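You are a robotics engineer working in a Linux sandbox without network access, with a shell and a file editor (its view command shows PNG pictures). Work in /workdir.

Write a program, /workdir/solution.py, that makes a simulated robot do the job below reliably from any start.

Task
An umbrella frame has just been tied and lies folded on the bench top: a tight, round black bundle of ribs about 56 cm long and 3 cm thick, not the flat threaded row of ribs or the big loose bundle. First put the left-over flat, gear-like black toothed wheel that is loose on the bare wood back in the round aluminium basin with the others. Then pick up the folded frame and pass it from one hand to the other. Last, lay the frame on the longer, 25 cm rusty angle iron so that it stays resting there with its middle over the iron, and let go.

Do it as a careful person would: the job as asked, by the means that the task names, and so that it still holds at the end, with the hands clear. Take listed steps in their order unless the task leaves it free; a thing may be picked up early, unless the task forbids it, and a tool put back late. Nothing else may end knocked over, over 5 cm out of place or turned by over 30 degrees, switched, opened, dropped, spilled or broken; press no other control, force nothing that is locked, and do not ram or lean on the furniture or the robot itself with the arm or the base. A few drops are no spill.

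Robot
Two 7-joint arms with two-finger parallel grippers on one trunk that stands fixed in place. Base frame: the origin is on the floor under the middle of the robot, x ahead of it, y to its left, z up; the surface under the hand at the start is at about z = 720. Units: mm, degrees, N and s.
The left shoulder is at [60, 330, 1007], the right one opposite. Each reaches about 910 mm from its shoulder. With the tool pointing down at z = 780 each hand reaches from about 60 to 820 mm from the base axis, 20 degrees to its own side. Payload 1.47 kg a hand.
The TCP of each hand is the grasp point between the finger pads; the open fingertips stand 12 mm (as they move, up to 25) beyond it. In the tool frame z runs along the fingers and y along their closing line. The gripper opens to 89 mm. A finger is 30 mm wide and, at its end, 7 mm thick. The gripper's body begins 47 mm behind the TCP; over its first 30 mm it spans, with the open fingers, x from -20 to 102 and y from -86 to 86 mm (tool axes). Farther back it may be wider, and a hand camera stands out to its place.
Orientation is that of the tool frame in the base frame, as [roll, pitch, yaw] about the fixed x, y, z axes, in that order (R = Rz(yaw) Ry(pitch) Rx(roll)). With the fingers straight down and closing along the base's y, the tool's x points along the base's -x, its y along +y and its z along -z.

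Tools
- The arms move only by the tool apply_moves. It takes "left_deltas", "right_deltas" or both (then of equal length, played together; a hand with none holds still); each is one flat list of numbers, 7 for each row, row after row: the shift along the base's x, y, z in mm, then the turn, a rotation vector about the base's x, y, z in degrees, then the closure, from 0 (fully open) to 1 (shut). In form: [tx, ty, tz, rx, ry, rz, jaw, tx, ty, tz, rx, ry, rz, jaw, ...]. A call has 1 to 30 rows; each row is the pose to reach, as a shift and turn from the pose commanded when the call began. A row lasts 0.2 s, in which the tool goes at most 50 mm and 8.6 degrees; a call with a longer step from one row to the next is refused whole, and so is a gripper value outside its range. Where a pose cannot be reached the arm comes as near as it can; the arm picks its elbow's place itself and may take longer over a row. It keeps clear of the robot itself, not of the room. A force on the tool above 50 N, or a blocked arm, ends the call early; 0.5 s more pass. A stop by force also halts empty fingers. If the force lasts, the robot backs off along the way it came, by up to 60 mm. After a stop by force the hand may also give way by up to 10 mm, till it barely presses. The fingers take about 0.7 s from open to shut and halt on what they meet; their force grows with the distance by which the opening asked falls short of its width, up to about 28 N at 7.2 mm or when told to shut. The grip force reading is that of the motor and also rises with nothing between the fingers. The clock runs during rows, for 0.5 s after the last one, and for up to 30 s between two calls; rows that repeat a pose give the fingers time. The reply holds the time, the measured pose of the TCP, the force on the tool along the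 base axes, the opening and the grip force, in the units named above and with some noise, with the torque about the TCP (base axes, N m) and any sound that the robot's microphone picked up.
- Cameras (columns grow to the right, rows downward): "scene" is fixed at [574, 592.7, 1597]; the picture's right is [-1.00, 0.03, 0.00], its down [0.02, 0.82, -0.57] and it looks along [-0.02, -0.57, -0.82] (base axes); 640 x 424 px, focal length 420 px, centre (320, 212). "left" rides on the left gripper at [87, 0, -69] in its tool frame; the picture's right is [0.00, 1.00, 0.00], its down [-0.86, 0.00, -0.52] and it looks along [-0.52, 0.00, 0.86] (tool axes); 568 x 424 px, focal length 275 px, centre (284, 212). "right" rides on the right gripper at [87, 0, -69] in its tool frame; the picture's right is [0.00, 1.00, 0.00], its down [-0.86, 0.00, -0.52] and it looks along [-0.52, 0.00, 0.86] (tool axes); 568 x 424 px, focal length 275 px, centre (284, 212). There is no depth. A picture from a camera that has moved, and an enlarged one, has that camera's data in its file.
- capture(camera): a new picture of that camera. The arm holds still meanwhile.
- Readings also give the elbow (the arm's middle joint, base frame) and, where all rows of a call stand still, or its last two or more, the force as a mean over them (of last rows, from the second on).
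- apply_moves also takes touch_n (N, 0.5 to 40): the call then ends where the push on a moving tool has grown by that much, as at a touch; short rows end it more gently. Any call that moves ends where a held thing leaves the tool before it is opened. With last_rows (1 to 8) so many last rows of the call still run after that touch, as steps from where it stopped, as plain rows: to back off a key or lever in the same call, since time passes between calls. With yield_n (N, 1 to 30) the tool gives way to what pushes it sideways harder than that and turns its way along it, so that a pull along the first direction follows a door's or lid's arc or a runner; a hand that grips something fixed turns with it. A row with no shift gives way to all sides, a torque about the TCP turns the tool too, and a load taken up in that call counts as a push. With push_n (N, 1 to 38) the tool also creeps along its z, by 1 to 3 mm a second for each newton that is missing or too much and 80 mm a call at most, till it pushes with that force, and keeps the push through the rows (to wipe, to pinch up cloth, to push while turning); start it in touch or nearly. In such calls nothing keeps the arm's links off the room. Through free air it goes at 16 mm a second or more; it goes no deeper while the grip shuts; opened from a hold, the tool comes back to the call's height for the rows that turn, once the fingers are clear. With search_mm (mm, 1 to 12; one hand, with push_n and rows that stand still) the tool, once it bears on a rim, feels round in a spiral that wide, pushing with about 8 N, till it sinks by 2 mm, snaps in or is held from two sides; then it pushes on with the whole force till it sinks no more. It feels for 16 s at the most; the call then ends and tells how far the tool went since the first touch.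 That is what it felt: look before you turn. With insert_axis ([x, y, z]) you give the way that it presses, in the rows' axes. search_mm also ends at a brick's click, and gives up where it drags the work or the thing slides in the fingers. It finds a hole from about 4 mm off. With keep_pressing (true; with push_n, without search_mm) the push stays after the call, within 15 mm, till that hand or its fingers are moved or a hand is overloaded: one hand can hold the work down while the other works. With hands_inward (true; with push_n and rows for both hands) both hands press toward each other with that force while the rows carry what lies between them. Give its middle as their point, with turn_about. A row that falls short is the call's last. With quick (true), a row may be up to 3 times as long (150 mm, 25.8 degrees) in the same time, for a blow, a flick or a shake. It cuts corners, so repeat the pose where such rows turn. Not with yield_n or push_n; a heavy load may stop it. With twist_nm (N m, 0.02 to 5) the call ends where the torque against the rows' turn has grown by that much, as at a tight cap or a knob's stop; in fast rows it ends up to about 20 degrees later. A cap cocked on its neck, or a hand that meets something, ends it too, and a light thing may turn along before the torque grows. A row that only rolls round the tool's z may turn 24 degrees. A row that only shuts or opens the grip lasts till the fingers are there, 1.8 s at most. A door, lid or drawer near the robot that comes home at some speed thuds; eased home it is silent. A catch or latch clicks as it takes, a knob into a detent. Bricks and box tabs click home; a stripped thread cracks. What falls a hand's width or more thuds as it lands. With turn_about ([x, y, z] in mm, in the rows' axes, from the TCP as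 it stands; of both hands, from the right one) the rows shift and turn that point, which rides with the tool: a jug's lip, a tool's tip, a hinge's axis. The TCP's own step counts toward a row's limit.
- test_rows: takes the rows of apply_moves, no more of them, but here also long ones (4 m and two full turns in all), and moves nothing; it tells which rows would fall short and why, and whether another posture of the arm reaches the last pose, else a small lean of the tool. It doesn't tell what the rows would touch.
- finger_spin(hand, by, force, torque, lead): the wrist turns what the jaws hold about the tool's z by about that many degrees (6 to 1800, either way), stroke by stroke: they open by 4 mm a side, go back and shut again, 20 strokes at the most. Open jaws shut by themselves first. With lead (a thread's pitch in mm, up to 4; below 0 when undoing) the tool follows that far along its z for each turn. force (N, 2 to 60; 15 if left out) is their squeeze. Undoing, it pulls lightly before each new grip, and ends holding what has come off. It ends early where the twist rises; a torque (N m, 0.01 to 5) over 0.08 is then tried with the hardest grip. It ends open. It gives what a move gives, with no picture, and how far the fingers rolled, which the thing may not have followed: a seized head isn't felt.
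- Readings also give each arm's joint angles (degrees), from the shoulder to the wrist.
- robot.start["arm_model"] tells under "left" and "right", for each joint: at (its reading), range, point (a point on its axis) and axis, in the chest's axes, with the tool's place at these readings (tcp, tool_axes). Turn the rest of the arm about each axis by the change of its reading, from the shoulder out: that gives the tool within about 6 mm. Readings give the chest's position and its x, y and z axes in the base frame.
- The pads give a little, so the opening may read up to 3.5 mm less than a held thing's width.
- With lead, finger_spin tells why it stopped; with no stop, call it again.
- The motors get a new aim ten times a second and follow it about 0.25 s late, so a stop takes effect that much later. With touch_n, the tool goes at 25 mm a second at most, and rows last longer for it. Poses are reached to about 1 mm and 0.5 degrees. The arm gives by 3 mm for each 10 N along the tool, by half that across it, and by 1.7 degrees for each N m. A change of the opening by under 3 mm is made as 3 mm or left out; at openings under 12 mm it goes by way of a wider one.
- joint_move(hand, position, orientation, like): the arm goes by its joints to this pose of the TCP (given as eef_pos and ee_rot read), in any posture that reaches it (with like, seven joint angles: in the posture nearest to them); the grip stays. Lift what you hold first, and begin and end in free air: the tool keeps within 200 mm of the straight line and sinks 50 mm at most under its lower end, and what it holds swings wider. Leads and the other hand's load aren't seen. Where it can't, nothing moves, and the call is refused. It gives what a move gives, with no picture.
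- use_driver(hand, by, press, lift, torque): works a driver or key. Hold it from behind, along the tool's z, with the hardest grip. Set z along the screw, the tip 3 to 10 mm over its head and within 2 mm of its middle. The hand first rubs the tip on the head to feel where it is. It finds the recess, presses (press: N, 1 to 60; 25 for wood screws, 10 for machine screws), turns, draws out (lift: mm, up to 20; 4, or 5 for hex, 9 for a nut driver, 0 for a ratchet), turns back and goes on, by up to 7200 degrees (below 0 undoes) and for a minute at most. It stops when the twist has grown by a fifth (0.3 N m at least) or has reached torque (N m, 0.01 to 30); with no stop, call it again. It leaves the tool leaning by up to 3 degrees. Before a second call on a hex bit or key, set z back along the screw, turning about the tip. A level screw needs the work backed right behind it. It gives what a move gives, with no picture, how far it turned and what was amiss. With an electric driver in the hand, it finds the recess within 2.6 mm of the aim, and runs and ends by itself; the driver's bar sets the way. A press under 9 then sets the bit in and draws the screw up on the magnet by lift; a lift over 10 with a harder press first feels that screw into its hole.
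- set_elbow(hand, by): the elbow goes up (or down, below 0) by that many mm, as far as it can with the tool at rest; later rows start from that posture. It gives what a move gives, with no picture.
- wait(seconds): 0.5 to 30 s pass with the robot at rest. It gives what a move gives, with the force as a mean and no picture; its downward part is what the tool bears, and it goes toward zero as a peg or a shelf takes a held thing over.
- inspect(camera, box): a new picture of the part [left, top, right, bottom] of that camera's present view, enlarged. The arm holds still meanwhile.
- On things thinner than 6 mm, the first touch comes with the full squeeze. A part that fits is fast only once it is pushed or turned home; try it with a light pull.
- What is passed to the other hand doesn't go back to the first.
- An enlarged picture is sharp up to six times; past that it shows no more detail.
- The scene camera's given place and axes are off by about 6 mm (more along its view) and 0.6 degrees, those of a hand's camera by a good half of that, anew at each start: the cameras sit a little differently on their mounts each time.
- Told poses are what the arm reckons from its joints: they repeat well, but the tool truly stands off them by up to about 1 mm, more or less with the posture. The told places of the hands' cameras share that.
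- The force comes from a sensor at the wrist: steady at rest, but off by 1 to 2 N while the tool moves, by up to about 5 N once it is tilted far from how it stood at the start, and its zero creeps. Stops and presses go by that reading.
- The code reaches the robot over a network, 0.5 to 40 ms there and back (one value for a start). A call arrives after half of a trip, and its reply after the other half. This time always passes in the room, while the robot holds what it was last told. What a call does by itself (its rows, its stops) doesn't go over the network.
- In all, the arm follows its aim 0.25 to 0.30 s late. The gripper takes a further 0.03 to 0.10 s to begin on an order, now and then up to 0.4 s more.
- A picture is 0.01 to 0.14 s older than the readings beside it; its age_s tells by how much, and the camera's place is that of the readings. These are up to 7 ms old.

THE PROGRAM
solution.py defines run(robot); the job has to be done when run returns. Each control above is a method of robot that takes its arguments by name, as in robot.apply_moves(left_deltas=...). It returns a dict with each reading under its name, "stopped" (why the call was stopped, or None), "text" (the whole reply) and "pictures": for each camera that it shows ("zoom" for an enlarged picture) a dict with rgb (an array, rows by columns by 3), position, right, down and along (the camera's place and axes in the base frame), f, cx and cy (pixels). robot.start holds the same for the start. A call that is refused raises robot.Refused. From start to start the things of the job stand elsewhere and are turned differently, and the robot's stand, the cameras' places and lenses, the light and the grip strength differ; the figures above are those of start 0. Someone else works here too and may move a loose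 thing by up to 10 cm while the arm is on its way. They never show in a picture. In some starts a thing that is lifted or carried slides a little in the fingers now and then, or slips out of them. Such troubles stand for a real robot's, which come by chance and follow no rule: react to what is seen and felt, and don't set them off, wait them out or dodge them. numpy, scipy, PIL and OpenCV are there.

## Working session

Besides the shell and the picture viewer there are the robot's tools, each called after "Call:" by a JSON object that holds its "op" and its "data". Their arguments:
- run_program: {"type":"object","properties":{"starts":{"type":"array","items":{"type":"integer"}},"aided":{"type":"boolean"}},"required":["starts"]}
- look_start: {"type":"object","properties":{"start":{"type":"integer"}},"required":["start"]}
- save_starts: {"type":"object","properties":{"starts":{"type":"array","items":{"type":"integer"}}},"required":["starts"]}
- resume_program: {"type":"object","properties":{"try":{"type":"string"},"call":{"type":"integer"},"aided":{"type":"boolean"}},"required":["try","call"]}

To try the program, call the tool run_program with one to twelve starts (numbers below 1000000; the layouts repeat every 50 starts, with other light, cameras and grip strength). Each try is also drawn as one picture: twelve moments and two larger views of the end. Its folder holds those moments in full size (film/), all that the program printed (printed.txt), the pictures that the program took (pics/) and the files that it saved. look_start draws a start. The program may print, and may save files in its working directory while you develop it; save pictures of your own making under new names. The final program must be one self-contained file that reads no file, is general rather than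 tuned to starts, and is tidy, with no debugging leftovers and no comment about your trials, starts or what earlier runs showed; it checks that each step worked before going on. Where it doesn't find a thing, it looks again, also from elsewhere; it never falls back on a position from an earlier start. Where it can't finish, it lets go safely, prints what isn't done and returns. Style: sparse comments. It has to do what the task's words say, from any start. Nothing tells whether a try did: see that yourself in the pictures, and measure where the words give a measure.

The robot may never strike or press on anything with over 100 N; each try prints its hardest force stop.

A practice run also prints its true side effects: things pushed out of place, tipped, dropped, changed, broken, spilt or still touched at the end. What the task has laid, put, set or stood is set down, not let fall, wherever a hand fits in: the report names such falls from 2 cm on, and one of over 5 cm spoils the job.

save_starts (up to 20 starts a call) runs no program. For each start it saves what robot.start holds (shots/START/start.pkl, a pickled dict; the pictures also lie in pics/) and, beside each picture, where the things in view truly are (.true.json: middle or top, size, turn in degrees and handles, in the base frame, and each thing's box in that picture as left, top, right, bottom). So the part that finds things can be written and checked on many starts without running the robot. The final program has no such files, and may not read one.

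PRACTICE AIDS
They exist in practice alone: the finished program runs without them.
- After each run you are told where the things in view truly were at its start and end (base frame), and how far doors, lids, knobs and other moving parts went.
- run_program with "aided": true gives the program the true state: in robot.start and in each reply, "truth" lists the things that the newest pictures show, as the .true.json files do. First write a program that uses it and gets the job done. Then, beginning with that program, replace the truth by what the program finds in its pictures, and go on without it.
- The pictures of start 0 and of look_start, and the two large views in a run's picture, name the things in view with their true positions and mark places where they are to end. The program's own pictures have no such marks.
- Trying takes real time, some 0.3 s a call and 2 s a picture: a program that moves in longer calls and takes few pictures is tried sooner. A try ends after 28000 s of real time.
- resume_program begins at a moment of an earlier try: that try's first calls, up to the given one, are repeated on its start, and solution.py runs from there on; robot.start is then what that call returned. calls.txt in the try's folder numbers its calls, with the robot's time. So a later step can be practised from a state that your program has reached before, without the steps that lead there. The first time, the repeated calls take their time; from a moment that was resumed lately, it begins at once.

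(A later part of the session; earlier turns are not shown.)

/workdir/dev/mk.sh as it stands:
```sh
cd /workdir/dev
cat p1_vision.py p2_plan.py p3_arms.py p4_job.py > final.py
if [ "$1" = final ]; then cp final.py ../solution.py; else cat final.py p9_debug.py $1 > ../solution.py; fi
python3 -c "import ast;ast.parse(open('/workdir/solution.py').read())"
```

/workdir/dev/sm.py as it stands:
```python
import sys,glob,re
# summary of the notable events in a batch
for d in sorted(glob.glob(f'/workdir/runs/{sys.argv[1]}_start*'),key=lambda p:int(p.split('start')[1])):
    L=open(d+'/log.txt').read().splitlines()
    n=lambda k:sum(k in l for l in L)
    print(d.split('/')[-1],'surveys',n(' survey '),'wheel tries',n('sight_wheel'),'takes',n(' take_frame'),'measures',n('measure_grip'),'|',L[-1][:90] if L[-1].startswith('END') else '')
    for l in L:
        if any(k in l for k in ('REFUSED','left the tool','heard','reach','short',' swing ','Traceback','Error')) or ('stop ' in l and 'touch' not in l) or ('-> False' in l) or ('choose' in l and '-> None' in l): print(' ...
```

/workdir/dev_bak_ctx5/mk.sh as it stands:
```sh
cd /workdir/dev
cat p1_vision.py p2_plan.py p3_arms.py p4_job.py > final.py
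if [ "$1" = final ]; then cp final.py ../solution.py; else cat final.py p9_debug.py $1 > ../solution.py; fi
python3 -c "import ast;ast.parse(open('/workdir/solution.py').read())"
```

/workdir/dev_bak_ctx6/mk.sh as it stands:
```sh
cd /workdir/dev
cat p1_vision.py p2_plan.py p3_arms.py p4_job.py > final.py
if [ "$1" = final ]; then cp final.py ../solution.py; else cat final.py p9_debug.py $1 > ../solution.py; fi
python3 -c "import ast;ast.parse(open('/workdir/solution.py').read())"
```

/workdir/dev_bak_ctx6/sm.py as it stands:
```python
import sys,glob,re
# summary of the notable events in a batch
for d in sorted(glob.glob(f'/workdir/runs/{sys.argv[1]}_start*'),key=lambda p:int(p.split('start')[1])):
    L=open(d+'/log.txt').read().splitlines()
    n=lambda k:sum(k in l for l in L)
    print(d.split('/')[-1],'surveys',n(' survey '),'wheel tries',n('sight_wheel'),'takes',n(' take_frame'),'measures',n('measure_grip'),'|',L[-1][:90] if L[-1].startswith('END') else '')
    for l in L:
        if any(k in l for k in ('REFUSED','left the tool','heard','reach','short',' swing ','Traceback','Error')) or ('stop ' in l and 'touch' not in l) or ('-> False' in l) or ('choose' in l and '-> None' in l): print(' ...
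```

Call:
{"op": "run_program", "data": {"starts": [80,81,82,83,84,85,86,87,88,89], "aided": true}}

```text
start 80: the program ran to its end; ended at 125 s after 76 calls; force stops 0; side effects: none; picture: runs/046_start80/film.png
truly, at the start (base frame, mm): fallen notch middle [447.0, 95.0, 726.0], turned 149.0 degrees; aluminium basin middle [650.0, 248.0, 750.0], turned -90.0 degrees; folded umbrella frame middle [525.0, -241.0, 733.0], turned -90.0 degrees; angle iron rest middle [689.0, -188.0, 734.0], turned -58.0 degrees; threaded umbrella rib middle [387.0, 172.0, 722.0], turned 95.0 degrees; threaded umbrella rib middle [382.0, 171.0, 722.0], turned 95.0 degrees; threaded umbrella rib middle [377.0, 171.0, 722.0], turned 95.0 degrees; threaded umbrella rib middle [372.0, 171.0, 722.0], turned 95.0 degrees; threaded umbrella rib middle [368.0, 170.0, 722.0], turned 95.0 degrees; threaded umbrella rib middle [363.0, 170.0, 722.0], turned 95.0 degrees; threaded umbrella rib middle [358.0, 169.0, 722.0], turned 95.0 degrees; stretcher middle [375.0, 315.0, 724.0], turned to -0.0 degrees (shut 0.0, open 165.0); threaded umbrella rib middle [353.0, 169.0, 722.0], turned 95.0 degrees; stretcher middle [370.0, 315.0, 724.0], turned to -0.0 degrees (shut 0.0, open 165.0); stretcher middle [365.0, 315.0, 724.0], turned to -0.0 degrees (shut 0.0, open 165.0); stretcher middle [360.0, 314.0, 724.0], turned to -0.0 degrees (shut 0.0, open 165.0)
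truly, at the end (base frame, mm): fallen notch middle [639.0, 148.0, 775.0], turned 167.0 degrees; aluminium basin middle [650.0, 248.0, 750.0], turned -90.0 degrees; folded umbrella frame middle [678.0, -196.0, 760.0], turned -142.0 degrees; angle iron rest middle [689.0, -188.0, 734.0], turned -58.0 degrees; yellow long-shanked nippers middle [475.0, 326.0, 725.0], turned -107.0 degrees; threaded umbrella rib middle [387.0, 172.0, 722.0], turned 95.0 degrees; threaded umbrella rib middle [382.0, 171.0, 722.0], turned 95.0 degrees; threaded umbrella rib middle [377.0, 171.0, 722.0], turned 95.0 degrees; threaded umbrella rib middle [372.0, 171.0, 722.0], turned 95.0 degrees; threaded umbrella rib middle [368.0, 170.0, 722.0], turned 95.0 degrees; threaded umbrella rib middle [363.0, 170.0, 722.0], turned 95.0 degrees; handle of the yellow long-shanked nippers middle [445.0, 331.0, 725.0], turned to 15.0 degrees (shut 0.0, open 15.0); threaded umbrella rib middle [358.0, 169.0, 722.0], turned 95.0 degrees; threaded umbrella rib middle [353.0, 169.0, 722.0], turned 95.0 degrees; stretcher middle [375.0, 315.0, 724.0], turned to -0.0 degrees (shut 0.0, open 165.0); stretcher middle [370.0, 315.0, 724.0], turned to -0.0 degrees (shut 0.0, open 165.0)
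truly, parts that move: stretcher turns from 0 (shut) to 165 (open) degrees: -0 at the start, -0 to -0 on the way, -0 at the end; stretcher turns from 0 (shut) to 165 (open) degrees: -0 at the start, -0 to -0 on the way, -0 at the end; stretcher turns from 0 (shut) to 165 (open) degrees: -0 at the start, -0 to -0 on the way, -0 at the end; stretcher turns from 0 (shut) to 165 (open) degrees: -0 at the start, -0 to -0 on the way, -0 at the end; stretcher turns from 0 (shut) to 165 (open) degrees: -0 at the start, -0 to -0 on the way, -0 at the end; stretcher turns from 0 (shut) to 165 (open) degrees: -0 at the start, -0 to -0 on the way, -0 at the end; stretcher turns from 0 (shut) to 165 (open) degrees: -0 at the start, -0 to -0 on the way, -0 at the end; stretcher turns from 0 (shut) to 165 (open) degrees: -0 at the start, -0 to -0 on the way, -0 at the end
END across -13.6 along 1.0 z 760 skew 6 tilt 6 wheel r 101 z 775

start 81: the program ran to its end; ended at 122 s after 77 calls; force stops 0; side effects: none; picture: runs/046_start81/film.png
truly, at the start (base frame, mm): fallen notch middle [530.0, -186.0, 726.0], turned 103.0 degrees; aluminium basin middle [550.0, 198.0, 750.0], turned -90.0 degrees; folded umbrella frame middle [390.0, -220.0, 733.0], turned -90.0 degrees; angle iron rest middle [534.0, -394.0, 734.0], turned 80.0 degrees; threaded umbrella rib middle [287.0, 122.0, 722.0], turned 95.0 degrees; threaded umbrella rib middle [282.0, 121.0, 722.0], turned 95.0 degrees; threaded umbrella rib middle [277.0, 121.0, 722.0], turned 95.0 degrees; threaded umbrella rib middle [272.0, 121.0, 722.0], turned 95.0 degrees; threaded umbrella rib middle [268.0, 120.0, 722.0], turned 95.0 degrees; threaded umbrella rib middle [263.0, 120.0, 722.0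], turned 95.0 degrees; threaded umbrella rib middle [258.0, 119.0, 722.0], turned 95.0 degrees; threaded umbrella rib middle [253.0, 119.0, 722.0], turned 95.0 degrees; yellow long-shanked nippers middle [375.0, 276.0, 725.0], turned -107.0 degrees; handle of the yellow long-shanked nippers middle [345.0, 281.0, 725.0], turned to 15.0 degrees (shut 0.0, open 15.0)
truly, at the end (base frame, mm): fallen notch middle [540.0, 100.0, 776.0], turned 118.0 degrees; aluminium basin middle [550.0, 198.0, 750.0], turned -90.0 degrees; folded umbrella frame middle [545.0, -400.0, 760.0], turned -15.0 degrees; angle iron rest middle [534.0, -394.0, 734.0], turned 80.0 degrees; yellow long-shanked nippers middle [375.0, 276.0, 725.0], turned -107.0 degrees; handle of the yellow long-shanked nippers middle [345.0, 281.0, 725.0], turned to 15.0 degrees (shut 0.0, open 15.0); microfibre cloth middle [882.0, -332.0, 723.0], its own corners [[783.0, -229.0, 725.0], [778.0, -426.0, 723.0], [976.0, -432.0, 723.0], [981.0, -235.0, 724.0]], 100% lying open; grey-green phone middle [705.0, 435.0, 738.0], turned -79.0 degrees; threaded umbrella rib middle [287.0, 122.0, 722.0], turned 95.0 degrees
truly, parts that move: handle of the yellow long-shanked nippers turns from 0 (shut) to 15 (open) degrees: 15 at the start, 15 to 15 on the way, 15 at the end; stretcher turns from 0 (shut) to 165 (open) degrees: -0 at the start, -0 to -0 on the way, -0 at the end; stretcher turns from 0 (shut) to 165 (open) degrees: -0 at the start, -0 to -0 on the way, -0 at the end; spare end of the tie wire of the set turns from -130 (shut) to 130 (open) degrees: 0 at the start, 0 to 0 on the way, 0 at the end; spare end of the tie wire of the set turns from -130 (shut) to 130 (open) degrees: 0 at the start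, 0 to 0 on the way, 0 at the end; spare end of the tie wire of the set turns from -130 (shut) to 130 (open) degrees: -0 at the start, -0 to -0 on the way, -0 at the end; spare end of the tie wire of the set turns from -130 (shut) to 130 (open) degrees: -0 at the start, -0 to -0 on the way, -0 at the end; spare end of the tie wire of the set turns from -130 (shut) to 130 (open) degrees: -0 at the start, -0 to -0 on the way, -0 at the end
END across -11.9 along -4.0 z 760 skew -5 tilt 6 wheel r 99 z 776

start 82: the program ran to its end; ended at 123 s after 76 calls; force stops 0; side effects: none; picture: runs/046_start82/film.png
truly, at the start (base frame, mm): fallen notch middle [704.0, 21.0, 726.0], turned -80.0 degrees; aluminium basin middle [650.0, 298.0, 750.0], turned -90.0 degrees; folded umbrella frame middle [490.0, -120.0, 733.0], turned -90.0 degrees; angle iron rest middle [857.0, -73.0, 734.0], turned -176.0 degrees; threaded umbrella rib middle [387.0, 222.0, 722.0], turned 95.0 degrees; threaded umbrella rib middle [382.0, 221.0, 722.0], turned 95.0 degrees; threaded umbrella rib middle [377.0, 221.0, 722.0], turned 95.0 degrees; threaded umbrella rib middle [372.0, 221.0, 722.0], turned 95.0 degrees; threaded umbrella rib middle [368.0, 220.0, 722.0], turned 95.0 degrees; threaded umbrella rib middle [363.0, 220.0, 722.0], turned 95.0 degrees; threaded umbrella rib middle [358.0, 219.0, 722.0], turned 95.0 degrees; threaded umbrella rib middle [353.0, 219.0, 722.0], turned 95.0 degrees; yellow long-shanked nippers middle [475.0, 376.0, 725.0], turned -107.0 degrees; stretcher middle [375.0, 365.0, 724.0], turned to -0.0 degrees (shut 0.0, open 165.0); stretcher middle [370.0, 365.0, 724.0], turned to -0.0 degrees (shut 0.0, open 165.0);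 handle of the yellow long-shanked nippers middle [445.0, 381.0, 725.0], turned to 15.0 degrees (shut 0.0, open 15.0)
truly, at the end (base frame, mm): fallen notch middle [577.0, 294.0, 776.0], turned -61.0 degrees; aluminium basin middle [650.0, 298.0, 750.0], turned -90.0 degrees; folded umbrella frame middle [832.0, -92.0, 759.0], turned -111.0 degrees; angle iron rest middle [857.0, -73.0, 734.0], turned -176.0 degrees; threaded umbrella rib middle [387.0, 222.0, 722.0], turned 95.0 degrees; threaded umbrella rib middle [382.0, 221.0, 722.0], turned 95.0 degrees; threaded umbrella rib middle [377.0, 221.0, 722.0], turned 95.0 degrees; threaded umbrella rib middle [372.0, 221.0, 722.0], turned 95.0 degrees; threaded umbrella rib middle [368.0, 220.0, 722.0], turned 95.0 degrees; threaded umbrella rib middle [363.0, 220.0, 722.0], turned 95.0 degrees; yellow long-shanked nippers middle [475.0, 376.0, 725.0], turned -107.0 degrees; threaded umbrella rib middle [358.0, 219.0, 722.0], turned 95.0 degrees; threaded umbrella rib middle [353.0, 219.0, 722.0], turned 95.0 degrees; handle of the yellow long-shanked nippers middle [445.0, 381.0, 725.0], turned to 15.0 degrees (shut 0.0, open 15.0); stretcher middle [375.0, 365.0, 724.0], turned to -0.0 degrees (shut 0.0, open 165.0); stretcher middle [370.0, 365.0, 724.0], turned to -0.0 degrees (shut 0.0, open 165.0)
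truly, parts that move: stretcher turns from 0 (shut) to 165 (open) degrees: -0 at the start, -0 to -0 on the way, -0 at the end; stretcher turns from 0 (shut) to 165 (open) degrees: -0 at the start, -0 to -0 on the way, -0 at the end; handle of the yellow long-shanked nippers turns from 0 (shut) to 15 (open) degrees: 15 at the start, 15 to 15 on the way, 15 at the end; stretcher turns from 0 (shut) to 165 (open) degrees: -0 at the start, -0 to -0 on the way, -0 at the end; stretcher turns from 0 (shut) to 165 (open) degrees: -0 at the start, -0 to -0 on the way, -0 at the end; stretcher turns from 0 (shut) to 165 (open) degrees: -0 at the start, -0 to -0 on the way, -0 at the end; stretcher turns from 0 (shut) to 165 (open) degrees: -0 at the start, -0 to -0 on the way, -0 at the end; spare end of the tie wire of the set turns from -130 (shut) to 130 (open) degrees: 0 at the start, 0 to 0 on the way, 0 at the end
END across 17.2 along 26.3 z 759 skew -25 tilt 6 wheel r 73 z 776

start 83: the program ran to its end; ended at 149 s after 85 calls; force stops 0; side effects: none; picture: runs/046_start83/film.png
truly, at the start (base frame, mm): fallen notch middle [683.0, 49.0, 726.0], turned 15.0 degrees; aluminium basin middle [650.0, 298.0, 750.0], turned -90.0 degrees; folded umbrella frame middle [490.0, -120.0, 733.0], turned -90.0 degrees; angle iron rest middle [786.0, -41.0, 734.0], turned -106.0 degrees; yellow long-shanked nippers middle [475.0, 376.0, 725.0], turned -107.0 degrees; handle of the yellow long-shanked nippers middle [445.0, 381.0, 725.0], turned to 15.0 degrees (shut 0.0, open 15.0); stretcher middle [375.0, 365.0, 724.0], turned to -0.0 degrees (shut 0.0, open 165.0); stretcher middle [370.0, 365.0, 724.0], turned to -0.0 degrees (shut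 0.0, open 165.0); stretcher middle [365.0, 365.0, 724.0], turned to -0.0 degrees (shut 0.0, open 165.0); stretcher middle [360.0, 364.0, 724.0], turned to -0.0 degrees (shut 0.0, open 165.0); stretcher middle [355.0, 364.0, 724.0], turned to -0.0 degrees (shut 0.0, open 165.0); stretcher middle [350.0, 363.0, 724.0], turned to -0.0 degrees (shut 0.0, open 165.0); stretcher middle [346.0, 363.0, 724.0], turned to -0.0 degrees (shut 0.0, open 165.0); threaded umbrella rib middle [387.0, 222.0, 722.0], turned 95.0 degrees; stretcher middle [341.0, 363.0, 724.0], turned to -0.0 degrees (shut 0.0, open 165.0); threaded umbrella rib middle [382.0, 221.0, 722.0], turned 95.0 degrees
truly, at the end (base frame, mm): fallen notch middle [630.0, 192.0, 778.0], turned 157.0 degrees; aluminium basin middle [650.0, 298.0, 750.0], turned -90.0 degrees; folded umbrella frame middle [777.0, -20.0, 760.0], turned 179.0 degrees; angle iron rest middle [786.0, -41.0, 734.0], turned -106.0 degrees; threaded umbrella rib middle [387.0, 222.0, 722.0], turned 95.0 degrees; threaded umbrella rib middle [382.0, 221.0, 722.0], turned 95.0 degrees; threaded umbrella rib middle [377.0, 221.0, 722.0], turned 95.0 degrees; threaded umbrella rib middle [372.0, 221.0, 722.0], turned 95.0 degrees; threaded umbrella rib middle [368.0, 220.0, 722.0], turned 95.0 degrees; threaded umbrella rib middle [363.0, 220.0, 722.0], turned 95.0 degrees; yellow long-shanked nippers middle [475.0, 376.0, 725.0], turned -107.0 degrees; threaded umbrella rib middle [358.0, 219.0, 722.0], turned 95.0 degrees; threaded umbrella rib middle [353.0, 219.0, 722.0], turned 95.0 degrees; handle of the yellow long-shanked nippers middle [445.0, 381.0, 725.0], turned to 15.0 degrees (shut 0.0, open 15.0); stretcher middle [375.0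, 365.0, 724.0], turned to -0.0 degrees (shut 0.0, open 165.0); stretcher middle [370.0, 365.0, 724.0], turned to -0.0 degrees (shut 0.0, open 165.0)
truly, parts that move: handle of the yellow long-shanked nippers turns from 0 (shut) to 15 (open) degrees: 15 at the start, 15 to 15 on the way, 15 at the end; stretcher turns from 0 (shut) to 165 (open) degrees: -0 at the start, -0 to -0 on the way, -0 at the end; stretcher turns from 0 (shut) to 165 (open) degrees: -0 at the start, -0 to -0 on the way, -0 at the end; stretcher turns from 0 (shut) to 165 (open) degrees: -0 at the start, -0 to -0 on the way, -0 at the end; stretcher turns from 0 (shut) to 165 (open) degrees: -0 at the start, -0 to -0 on the way, -0 at the end; stretcher turns from 0 (shut) to 165 (open) degrees: -0 at the start, -0 to -0 on the way, -0 at the end; stretcher turns from 0 (shut) to 165 (open) degrees: -0 at the start, -0 to -0 on the way, -0 at the end; stretcher turns from 0 (shut) to 165 (open) degrees: -0 at the start, -0 to -0 on the way, -0 at the end
END across -14.4 along -17.7 z 760 skew 15 tilt 6 wheel r 108 z 778

start 84: the program ran to its end; ended at 124 s after 77 calls; force stops 0; side effects: none; picture: runs/046_start84/film.png
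truly, at the start (base frame, mm): fallen notch middle [543.0, -27.0, 726.0], turned -2.0 degrees; aluminium basin middle [550.0, 248.0, 750.0], turned -90.0 degrees; folded umbrella frame middle [418.0, -212.0, 733.0], turned -89.0 degrees; angle iron rest middle [691.0, -335.0, 734.0], turned 87.0 degrees; threaded umbrella rib middle [287.0, 172.0, 722.0], turned 95.0 degrees; threaded umbrella rib middle [282.0, 171.0, 722.0], turned 95.0 degrees; threaded umbrella rib middle [277.0, 171.0, 722.0], turned 95.0 degrees; threaded umbrella rib middle [272.0, 171.0, 722.0], turned 95.0 degrees; threaded umbrella rib middle [268.0, 170.0, 722.0], turned 95.0 degrees; threaded umbrella rib middle [263.0, 170.0, 722.0], turned 95.0 degrees; threaded umbrella rib middle [258.0, 169.0, 722.0], turned 95.0 degrees; threaded umbrella rib middle [253.0, 169.0, 722.0], turned 95.0 degrees; yellow long-shanked nippers middle [375.0, 326.0, 725.0], turned -107.0 degrees; handle of the yellow long-shanked nippers middle [345.0, 331.0, 725.0], turned to 15.0 degrees (shut 0.0, open 15.0); stretcher middle [275.0, 315.0, 724.0], turned to -0.0 degrees (shut 0.0, open 165.0); stretcher middle [270.0, 315.0, 724.0], turned to -0.0 degrees (shut 0.0, open 165.0)
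truly, at the end (base frame, mm): fallen notch middle [474.0, 240.0, 779.0], turned 18.0 degrees; aluminium basin middle [550.0, 248.0, 750.0], turned -90.0 degrees; folded umbrella frame middle [678.0, -338.0, 760.0], turned -3.0 degrees; angle iron rest middle [691.0, -335.0, 734.0], turned 87.0 degrees; yellow long-shanked nippers middle [375.0, 326.0, 725.0], turned -107.0 degrees; microfibre cloth middle [882.0, -282.0, 723.0], its own corners [[783.0, -179.0, 725.0], [778.0, -376.0, 723.0], [976.0, -382.0, 723.0], [981.0, -185.0, 724.0]], 100% lying open; handle of the yellow long-shanked nippers middle [345.0, 331.0, 725.0], turned to 15.0 degrees (shut 0.0, open 15.0); threaded umbrella rib middle [287.0, 172.0, 722.0], turned 95.0 degrees
truly, parts that move: handle of the yellow long-shanked nippers turns from 0 (shut) to 15 (open) degrees: 15 at the start, 15 to 15 on the way, 15 at the end; stretcher turns from 0 (shut) to 165 (open) degrees: -0 at the start, -0 to -0 on the way, -0 at the end; stretcher turns from 0 (shut) to 165 (open) degrees: -0 at the start, -0 to -0 on the way, -0 at the end; stretcher turns from 0 (shut) to 165 (open) degrees: -0 at the start, -0 to -0 on the way, -0 at the end; stretcher turns from 0 (shut) to 165 (open) degrees: -0 at the start, -0 to -0 on the way, -0 at the end; stretcher turns from 0 (shut) to 165 (open) degrees: -0 at the start, -0 to -0 on the way, -0 at the end; stretcher turns from 0 (shut) to 165 (open) degrees: -0 at the start, -0 to -0 on the way, -0 at the end; spare end of the tie wire of the set turns from -130 (shut) to 130 (open) degrees: -0 at the start, -0 to -0 on the way, -0 at the end
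END across 12.8 along -3.7 z 760 skew 0 tilt 6 wheel r 76 z 779

start 85: the program ran to its end; ended at 116 s after 79 calls; force stops 0; side effects: none; picture: runs/046_start85/film.png
truly, at the start (base frame, mm): fallen notch middle [533.0, -98.0, 726.0], turned -33.0 degrees; aluminium basin middle [600.0, 298.0, 750.0], turned -90.0 degrees; folded umbrella frame middle [440.0, -120.0, 733.0], turned -90.0 degrees; angle iron rest middle [713.0, 8.0, 734.0], turned -14.0 degrees; threaded umbrella rib middle [337.0, 222.0, 722.0], turned 95.0 degrees; threaded umbrella rib middle [332.0, 221.0, 722.0], turned 95.0 degrees; threaded umbrella rib middle [327.0, 221.0, 722.0], turned 95.0 degrees; threaded umbrella rib middle [322.0, 221.0, 722.0], turned 95.0 degrees; threaded umbrella rib middle [318.0, 220.0, 722.0], turned 95.0 degrees; threaded umbrella rib middle [313.0, 220.0, 722.0], turned 95.0 degrees; threaded umbrella rib middle [308.0, 219.0, 722.0], turned 95.0 degrees; threaded umbrella rib middle [303.0, 219.0, 722.0], turned 95.0 degrees; yellow long-shanked nippers middle [425.0, 376.0, 725.0], turned -107.0 degrees; handle of the yellow long-shanked nippers middle [395.0, 381.0, 725.0], turned to 15.0 degrees (shut 0.0, open 15.0); stretcher middle [325.0, 365.0, 724.0], turned to -0.0 degrees (shut 0.0, open 165.0); stretcher middle [320.0, 365.0, 724.0], turned to -0.0 degrees (shut 0.0, open 165.0)
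truly, at the end (base frame, mm): fallen notch middle [571.0, 190.0, 780.0], turned -167.0 degrees; aluminium basin middle [600.0, 298.0, 750.0], turned -90.0 degrees; folded umbrella frame middle [708.0, 2.0, 760.0], turned -114.0 degrees; angle iron rest middle [713.0, 8.0, 734.0], turned -14.0 degrees; threaded umbrella rib middle [337.0, 222.0, 722.0], turned 95.0 degrees; yellow long-shanked nippers middle [425.0, 376.0, 725.0], turned -107.0 degrees; threaded umbrella rib middle [332.0, 221.0, 722.0], turned 95.0 degrees; threaded umbrella rib middle [327.0, 221.0, 722.0], turned 95.0 degrees; threaded umbrella rib middle [322.0, 221.0, 722.0], turned 95.0 degrees; threaded umbrella rib middle [318.0, 220.0, 722.0], turned 95.0 degrees; threaded umbrella rib middle [313.0, 220.0, 722.0], turned 95.0 degrees; threaded umbrella rib middle [308.0, 219.0, 722.0], turned 95.0 degrees; threaded umbrella rib middle [303.0, 219.0, 722.0], turned 95.0 degrees; handle of the yellow long-shanked nippers middle [395.0, 381.0, 725.0], turned to 15.0 degrees (shut 0.0, open 15.0)
truly, parts that move: handle of the yellow long-shanked nippers turns from 0 (shut) to 15 (open) degrees: 15 at the start, 15 to 15 on the way, 15 at the end; stretcher turns from 0 (shut) to 165 (open) degrees: -0 at the start, -0 to -0 on the way, -0 at the end; stretcher turns from 0 (shut) to 165 (open) degrees: -0 at the start, -0 to -0 on the way, -0 at the end; stretcher turns from 0 (shut) to 165 (open) degrees: -0 at the start, -0 to -0 on the way, -0 at the end; stretcher turns from 0 (shut) to 165 (open) degrees: -0 at the start, -0 to -0 on the way, -0 at the end; stretcher turns from 0 (shut) to 165 (open) degrees: -0 at the start, -0 to -0 on the way, -0 at the end; stretcher turns from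 0 (shut) to 165 (open) degrees: -0 at the start, -0 to -0 on the way, -0 at the end; stretcher turns from 0 (shut) to 165 (open) degrees: -0 at the start, -0 to -0 on the way, -0 at the end
END across -7.0 along -3.4 z 760 skew -10 tilt 6 wheel r 112 z 780

start 86: the program ran to its end; ended at 128 s after 76 calls; force stops 0; side effects: none; picture: runs/046_start86/film.png
truly, at the start (base frame, mm): fallen notch middle [722.0, -35.0, 726.0], turned 78.0 degrees; aluminium basin middle [550.0, 248.0, 750.0], turned -90.0 degrees; folded umbrella frame middle [390.0, -170.0, 733.0], turned -90.0 degrees; angle iron rest middle [567.0, -186.0, 734.0], turned -125.0 degrees; threaded umbrella rib middle [287.0, 172.0, 722.0], turned 95.0 degrees; threaded umbrella rib middle [282.0, 172.0, 722.0], turned 95.0 degrees; threaded umbrella rib middle [277.0, 171.0, 722.0], turned 95.0 degrees; threaded umbrella rib middle [272.0, 171.0, 722.0], turned 95.0 degrees; threaded umbrella rib middle [267.0, 170.0, 722.0], turned 95.0 degrees; yellow long-shanked nippers middle [375.0, 326.0, 725.0], turned -107.0 degrees; threaded umbrella rib middle [263.0, 170.0, 722.0], turned 95.0 degrees; threaded umbrella rib middle [258.0, 169.0, 722.0], turned 95.0 degrees; threaded umbrella rib middle [253.0, 169.0, 722.0], turned 95.0 degrees; handle of the yellow long-shanked nippers middle [344.0, 331.0, 725.0], turned to 15.0 degrees (shut 0.0, open 15.0); stretcher middle [275.0, 316.0, 724.0], turned to -0.0 degrees (shut 0.0, open 165.0); stretcher middle [270.0, 315.0, 724.0], turned to -0.0 degrees (shut 0.0, open 165.0)
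truly, at the end (base frame, mm): fallen notch middle [482.0, 225.0, 779.0], turned 96.0 degrees; aluminium basin middle [550.0, 248.0, 750.0], turned -90.0 degrees; folded umbrella frame middle [574.0, -188.0, 760.0], turned -40.0 degrees; angle iron rest middle [567.0, -186.0, 734.0], turned -125.0 degrees; yellow long-shanked nippers middle [375.0, 326.0, 725.0], turned -107.0 degrees; microfibre cloth middle [882.0, -282.0, 723.0], its own corners [[783.0, -178.0, 725.0], [778.0, -376.0, 723.0], [976.0, -382.0, 723.0], [982.0, -185.0, 724.0]], 100% lying open; handle of the yellow long-shanked nippers middle [344.0, 331.0, 725.0], turned to 15.0 degrees (shut 0.0, open 15.0)
truly, parts that move: handle of the yellow long-shanked nippers turns from 0 (shut) to 15 (open) degrees: 15 at the start, 15 to 15 on the way, 15 at the end; stretcher turns from 0 (shut) to 165 (open) degrees: -0 at the start, -0 to -0 on the way, -0 at the end; stretcher turns from 0 (shut) to 165 (open) degrees: -0 at the start, -0 to -0 on the way, -0 at the end; stretcher turns from 0 (shut) to 165 (open) degrees: -0 at the start, -0 to -0 on the way, -0 at the end; stretcher turns from 0 (shut) to 165 (open) degrees: -0 at the start, -0 to -0 on the way, -0 at the end; stretcher turns from 0 (shut) to 165 (open) degrees: -0 at the start, -0 to -0 on the way, -0 at the end; stretcher turns from 0 (shut) to 165 (open) degrees: -0 at the start, -0 to -0 on the way, -0 at the end; stretcher turns from 0 (shut) to 165 (open) degrees: -0 at the start, -0 to -0 on the way, -0 at the end
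END across 6.9 along -2.4 z 760 skew -5 tilt 5 wheel r 72 z 779

start 87: the program ran to its end; ended at 141 s after 83 calls; force stops 0; side effects: none; picture: runs/046_start87/film.png
truly, at the start (base frame, mm): fallen notch middle [597.0, 83.0, 726.0], turned -24.0 degrees; aluminium basin middle [600.0, 298.0, 750.0], turned -90.0 degrees; folded umbrella frame middle [440.0, -120.0, 733.0], turned -90.0 degrees; angle iron rest middle [715.0, -10.0, 734.0], turned 103.0 degrees; threaded umbrella rib middle [337.0, 222.0, 722.0], turned 95.0 degrees; threaded umbrella rib middle [332.0, 222.0, 722.0], turned 95.0 degrees; threaded umbrella rib middle [327.0, 221.0, 722.0], turned 95.0 degrees; threaded umbrella rib middle [322.0, 221.0, 722.0], turned 95.0 degrees; threaded umbrella rib middle [317.0, 220.0, 722.0], turned 95.0 degrees; threaded umbrella rib middle [313.0, 220.0, 722.0], turned 95.0 degrees; threaded umbrella rib middle [308.0, 219.0, 722.0], turned 95.0 degrees; threaded umbrella rib middle [303.0, 219.0, 722.0], turned 95.0 degrees; yellow long-shanked nippers middle [425.0, 376.0, 725.0], turned -107.0 degrees; handle of the yellow long-shanked nippers middle [394.0, 381.0, 725.0], turned to 15.0 degrees (shut 0.0, open 15.0); stretcher middle [325.0, 366.0, 724.0], turned to -0.0 degrees (shut 0.0, open 165.0); stretcher middle [320.0, 365.0, 724.0], turned to -0.0 degrees (shut 0.0, open 165.0)
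truly, at the end (base frame, mm): fallen notch middle [581.0, 247.0, 780.0], turned -24.0 degrees; aluminium basin middle [600.0, 298.0, 750.0], turned -90.0 degrees; folded umbrella frame middle [699.0, 9.0, 760.0], turned -178.0 degrees; angle iron rest middle [715.0, -10.0, 734.0], turned 103.0 degrees; threaded umbrella rib middle [337.0, 222.0, 722.0], turned 95.0 degrees; yellow long-shanked nippers middle [425.0, 376.0, 725.0], turned -107.0 degrees; threaded umbrella rib middle [332.0, 222.0, 722.0], turned 95.0 degrees; threaded umbrella rib middle [327.0, 221.0, 722.0], turned 95.0 degrees; threaded umbrella rib middle [322.0, 221.0, 722.0], turned 95.0 degrees; threaded umbrella rib middle [317.0, 220.0, 722.0], turned 95.0 degrees; threaded umbrella rib middle [313.0, 220.0, 722.0], turned 95.0 degrees; threaded umbrella rib middle [308.0, 219.0, 722.0], turned 95.0 degrees; threaded umbrella rib middle [303.0, 219.0, 722.0], turned 95.0 degrees; handle of the yellow long-shanked nippers middle [394.0, 381.0, 725.0], turned to 15.0 degrees (shut 0.0, open 15.0)
truly, parts that move: handle of the yellow long-shanked nippers turns from 0 (shut) to 15 (open) degrees: 15 at the start, 15 to 15 on the way, 15 at the end; stretcher turns from 0 (shut) to 165 (open) degrees: -0 at the start, -0 to -0 on the way, -0 at the end; stretcher turns from 0 (shut) to 165 (open) degrees: -0 at the start, -0 to -0 on the way, -0 at the end; stretcher turns from 0 (shut) to 165 (open) degrees: -0 at the start, -0 to -0 on the way, -0 at the end; stretcher turns from 0 (shut) to 165 (open) degrees: -0 at the start, -0 to -0 on the way, -0 at the end; stretcher turns from 0 (shut) to 165 (open) degrees: -0 at the start, -0 to -0 on the way, -0 at the end; spare end of the tie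 wire of the set turns from -130 (shut) to 130 (open) degrees: 0 at the start, 0 to 0 on the way, 0 at the end; spare end of the tie wire of the set turns from -130 (shut) to 130 (open) degrees: 0 at the start, 0 to 0 on the way, 0 at the end
END across 11.3 along 22.1 z 760 skew -11 tilt 6 wheel r 54 z 780

start 88: the program ran to its end; ended at 124 s after 76 calls; force stops 0; side effects: none; picture: runs/046_start88/film.png
truly, at the start (base frame, mm): fallen notch middle [588.0, -94.0, 726.0], turned 28.0 degrees; aluminium basin middle [600.0, 198.0, 750.0], turned -90.0 degrees; folded umbrella frame middle [440.0, -220.0, 733.0], turned -90.0 degrees; angle iron rest middle [580.0, -363.0, 734.0], turned -53.0 degrees; threaded umbrella rib middle [337.0, 122.0, 722.0], turned 95.0 degrees; threaded umbrella rib middle [332.0, 121.0, 722.0], turned 95.0 degrees; threaded umbrella rib middle [327.0, 121.0, 722.0], turned 95.0 degrees; threaded umbrella rib middle [322.0, 121.0, 722.0], turned 95.0 degrees; threaded umbrella rib middle [318.0, 120.0, 722.0], turned 95.0 degrees; threaded umbrella rib middle [313.0, 120.0, 722.0], turned 95.0 degrees; yellow long-shanked nippers middle [425.0, 276.0, 725.0], turned -107.0 degrees; threaded umbrella rib middle [308.0, 119.0, 722.0], turned 95.0 degrees; threaded umbrella rib middle [303.0, 119.0, 722.0], turned 95.0 degrees; handle of the yellow long-shanked nippers middle [395.0, 281.0, 725.0], turned to 15.0 degrees (shut 0.0, open 15.0); stretcher middle [325.0, 265.0, 724.0], turned to -0.0 degrees (shut 0.0, open 165.0); stretcher middle [320.0, 265.0, 724.0], turned to -0.0 degrees (shut 0.0, open 165.0)
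truly, at the end (base frame, mm): fallen notch middle [525.0, 189.0, 779.0], turned 47.0 degrees; aluminium basin middle [600.0, 198.0, 750.0], turned -90.0 degrees; folded umbrella frame middle [572.0, -367.0, 760.0], turned -137.0 degrees; angle iron rest middle [580.0, -363.0, 734.0], turned -53.0 degrees; yellow long-shanked nippers middle [425.0, 276.0, 725.0], turned -107.0 degrees; handle of the yellow long-shanked nippers middle [395.0, 281.0, 725.0], turned to 15.0 degrees (shut 0.0, open 15.0); threaded umbrella rib middle [337.0, 122.0, 722.0], turned 95.0 degrees; threaded umbrella rib middle [332.0, 121.0, 722.0], turned 95.0 degrees; threaded umbrella rib middle [327.0, 121.0, 722.0], turned 95.0 degrees; threaded umbrella rib middle [322.0, 121.0, 722.0], turned 95.0 degrees; threaded umbrella rib middle [318.0, 120.0, 722.0], turned 95.0 degrees; threaded umbrella rib middle [313.0, 120.0, 722.0], turned 95.0 degrees; threaded umbrella rib middle [308.0, 119.0, 722.0], turned 95.0 degrees; stretcher middle [325.0, 265.0, 724.0], turned to -0.0 degrees (shut 0.0, open 165.0); threaded umbrella rib middle [303.0, 119.0, 722.0], turned 95.0 degrees; stretcher middle [320.0, 265.0, 724.0], turned to -0.0 degrees (shut 0.0, open 165.0)
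truly, parts that move: handle of the yellow long-shanked nippers turns from 0 (shut) to 15 (open) degrees: 15 at the start, 15 to 15 on the way, 15 at the end; stretcher turns from 0 (shut) to 165 (open) degrees: -0 at the start, -0 to -0 on the way, -0 at the end; stretcher turns from 0 (shut) to 165 (open) degrees: -0 at the start, -0 to -0 on the way, -0 at the end; stretcher turns from 0 (shut) to 165 (open) degrees: -0 at the start, -0 to -0 on the way, -0 at the end; stretcher turns from 0 (shut) to 165 (open) degrees: -0 at the start, -0 to -0 on the way, -0 at the end; stretcher turns from 0 (shut) to 165 (open) degrees: -0 at the start, -0 to -0 on the way, -0 at the end; stretcher turns from 0 (shut) to 165 (open) degrees: -0 at the start, -0 to -0 on the way, -0 at the end; spare end of the tie wire of the set turns from -130 (shut) to 130 (open) degrees: 0 at the start, 0 to 0 on the way, 0 at the end
END across -8.8 along -1.6 z 760 skew 6 tilt 6 wheel r 76 z 779

start 89: the program ran to its end; ended at 122 s after 76 calls; force stops 0; side effects: none; picture: runs/046_start89/film.png
truly, at the start (base frame, mm): fallen notch middle [697.0, 5.0, 726.0], turned 43.0 degrees; aluminium basin middle [600.0, 248.0, 750.0], turned -90.0 degrees; folded umbrella frame middle [440.0, -170.0, 733.0], turned -90.0 degrees; angle iron rest middle [643.0, -416.0, 734.0], turned 14.0 degrees; threaded umbrella rib middle [337.0, 172.0, 722.0], turned 95.0 degrees; threaded umbrella rib middle [332.0, 172.0, 722.0], turned 95.0 degrees; threaded umbrella rib middle [327.0, 171.0, 722.0], turned 95.0 degrees; threaded umbrella rib middle [322.0, 171.0, 722.0], turned 95.0 degrees; threaded umbrella rib middle [317.0, 170.0, 722.0], turned 95.0 degrees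; threaded umbrella rib middle [313.0, 170.0, 722.0], turned 95.0 degrees; threaded umbrella rib middle [308.0, 169.0, 722.0], turned 95.0 degrees; threaded umbrella rib middle [303.0, 169.0, 722.0], turned 95.0 degrees; yellow long-shanked nippers middle [425.0, 326.0, 725.0], turned -107.0 degrees; handle of the yellow long-shanked nippers middle [394.0, 331.0, 725.0], turned to 15.0 degrees (shut 0.0, open 15.0); stretcher middle [325.0, 316.0, 724.0], turned to -0.0 degrees (shut 0.0, open 165.0); stretcher middle [320.0, 315.0, 724.0], turned to -0.0 degrees (shut 0.0, open 165.0)
truly, at the end (base frame, mm): fallen notch middle [595.0, 182.0, 778.0], turned 63.0 degrees; aluminium basin middle [600.0, 248.0, 750.0], turned -90.0 degrees; folded umbrella frame middle [641.0, -407.0, 760.0], turned -82.0 degrees; angle iron rest middle [643.0, -416.0, 734.0], turned 14.0 degrees; threaded umbrella rib middle [337.0, 172.0, 722.0], turned 95.0 degrees; threaded umbrella rib middle [332.0, 172.0, 722.0], turned 95.0 degrees; threaded umbrella rib middle [327.0, 171.0, 722.0], turned 95.0 degrees; threaded umbrella rib middle [322.0, 171.0, 722.0], turned 95.0 degrees; threaded umbrella rib middle [317.0, 170.0, 722.0], turned 95.0 degrees; threaded umbrella rib middle [313.0, 170.0, 722.0], turned 95.0 degrees; threaded umbrella rib middle [308.0, 169.0, 722.0], turned 95.0 degrees; threaded umbrella rib middle [303.0, 169.0, 722.0], turned 95.0 degrees
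truly, parts that move: handle of the yellow long-shanked nippers turns from 0 (shut) to 15 (open) degrees: 15 at the start, 15 to 15 on the way, 15 at the end; stretcher turns from 0 (shut) to 165 (open) degrees: -0 at the start, -0 to -0 on the way, -0 at the end; stretcher turns from 0 (shut) to 165 (open) degrees: -0 at the start, -0 to -0 on the way, -0 at the end; stretcher turns from 0 (shut) to 165 (open) degrees: -0 at the start, -0 to -0 on the way, -0 at the end; stretcher turns from 0 (shut) to 165 (open) degrees: -0 at the start, -0 to -0 on the way, -0 at the end; spare end of the tie wire of the set turns from -130 (shut) to 130 (open) degrees: 0 at the start, 0 to 0 on the way, 0 at the end; spare end of the tie wire of the set turns from -130 (shut) to 130 (open) degrees: 0 at the start, 0 to 0 on the way, 0 at the end; spare end of the tie wire of the set turns from -130 (shut) to 130 (open) degrees: -0 at the start, -0 to -0 on the way, -0 at the end
END across 9.2 along 0.2 z 760 skew -6 tilt 6 wheel r 66 z 778
```

```bash
cd /workdir && sh dev/mk.sh final && cp solution.py dev/solution_v2.py && wc solution.py && awk 'length>120' solution.py | wc -l && python3 -m pyflakes solution.py; python3 dev/sm.py 046 | tail -30
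```

```text
 1346  7458 64000 solution.py
0
046_start80 surveys 3 wheel tries 1 takes 1 measures 3 | END across -13.6 along 1.0 z 760 skew 6 tilt 6 wheel r 101 z 775
046_start81 surveys 3 wheel tries 1 takes 1 measures 3 | END across -11.9 along -4.0 z 760 skew -5 tilt 6 wheel r 99 z 776
046_start82 surveys 3 wheel tries 1 takes 1 measures 3 | END across 17.2 along 26.3 z 759 skew -25 tilt 6 wheel r 73 z 776
046_start83 surveys 3 wheel tries 2 takes 1 measures 4 | END across -14.4 along -17.7 z 760 skew 15 tilt 6 wheel r 108 z 778
046_start84 surveys 3 wheel tries 1 takes 1 measures 3 | END across 12.8 along -3.7 z 760 skew 0 tilt 6 wheel r 76 z 779
046_start85 surveys 3 wheel tries 1 takes 1 measures 4 | END across -7.0 along -3.4 z 760 skew -10 tilt 6 wheel r 112 z 780
046_start86 surveys 3 wheel tries 1 takes 1 measures 3 | END across 6.9 along -2.4 z 760 skew -5 tilt 5 wheel r 72 z 779
046_start87 surveys 3 wheel tries 1 takes 1 measures 4 | END across 11.3 along 22.1 z 760 skew -11 tilt 6 wheel r 54 z 780
046_start88 surveys 3 wheel tries 1 takes 1 measures 3 | END across -8.8 along -1.6 z 760 skew 6 tilt 6 wheel r 76 z 779
046_start89 surveys 3 wheel tries 1 takes 1 measures 3 | END across 9.2 along 0.2 z 760 skew -6 tilt 6 wheel r 66 z 778
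python3.13: No module named pyflakes
```

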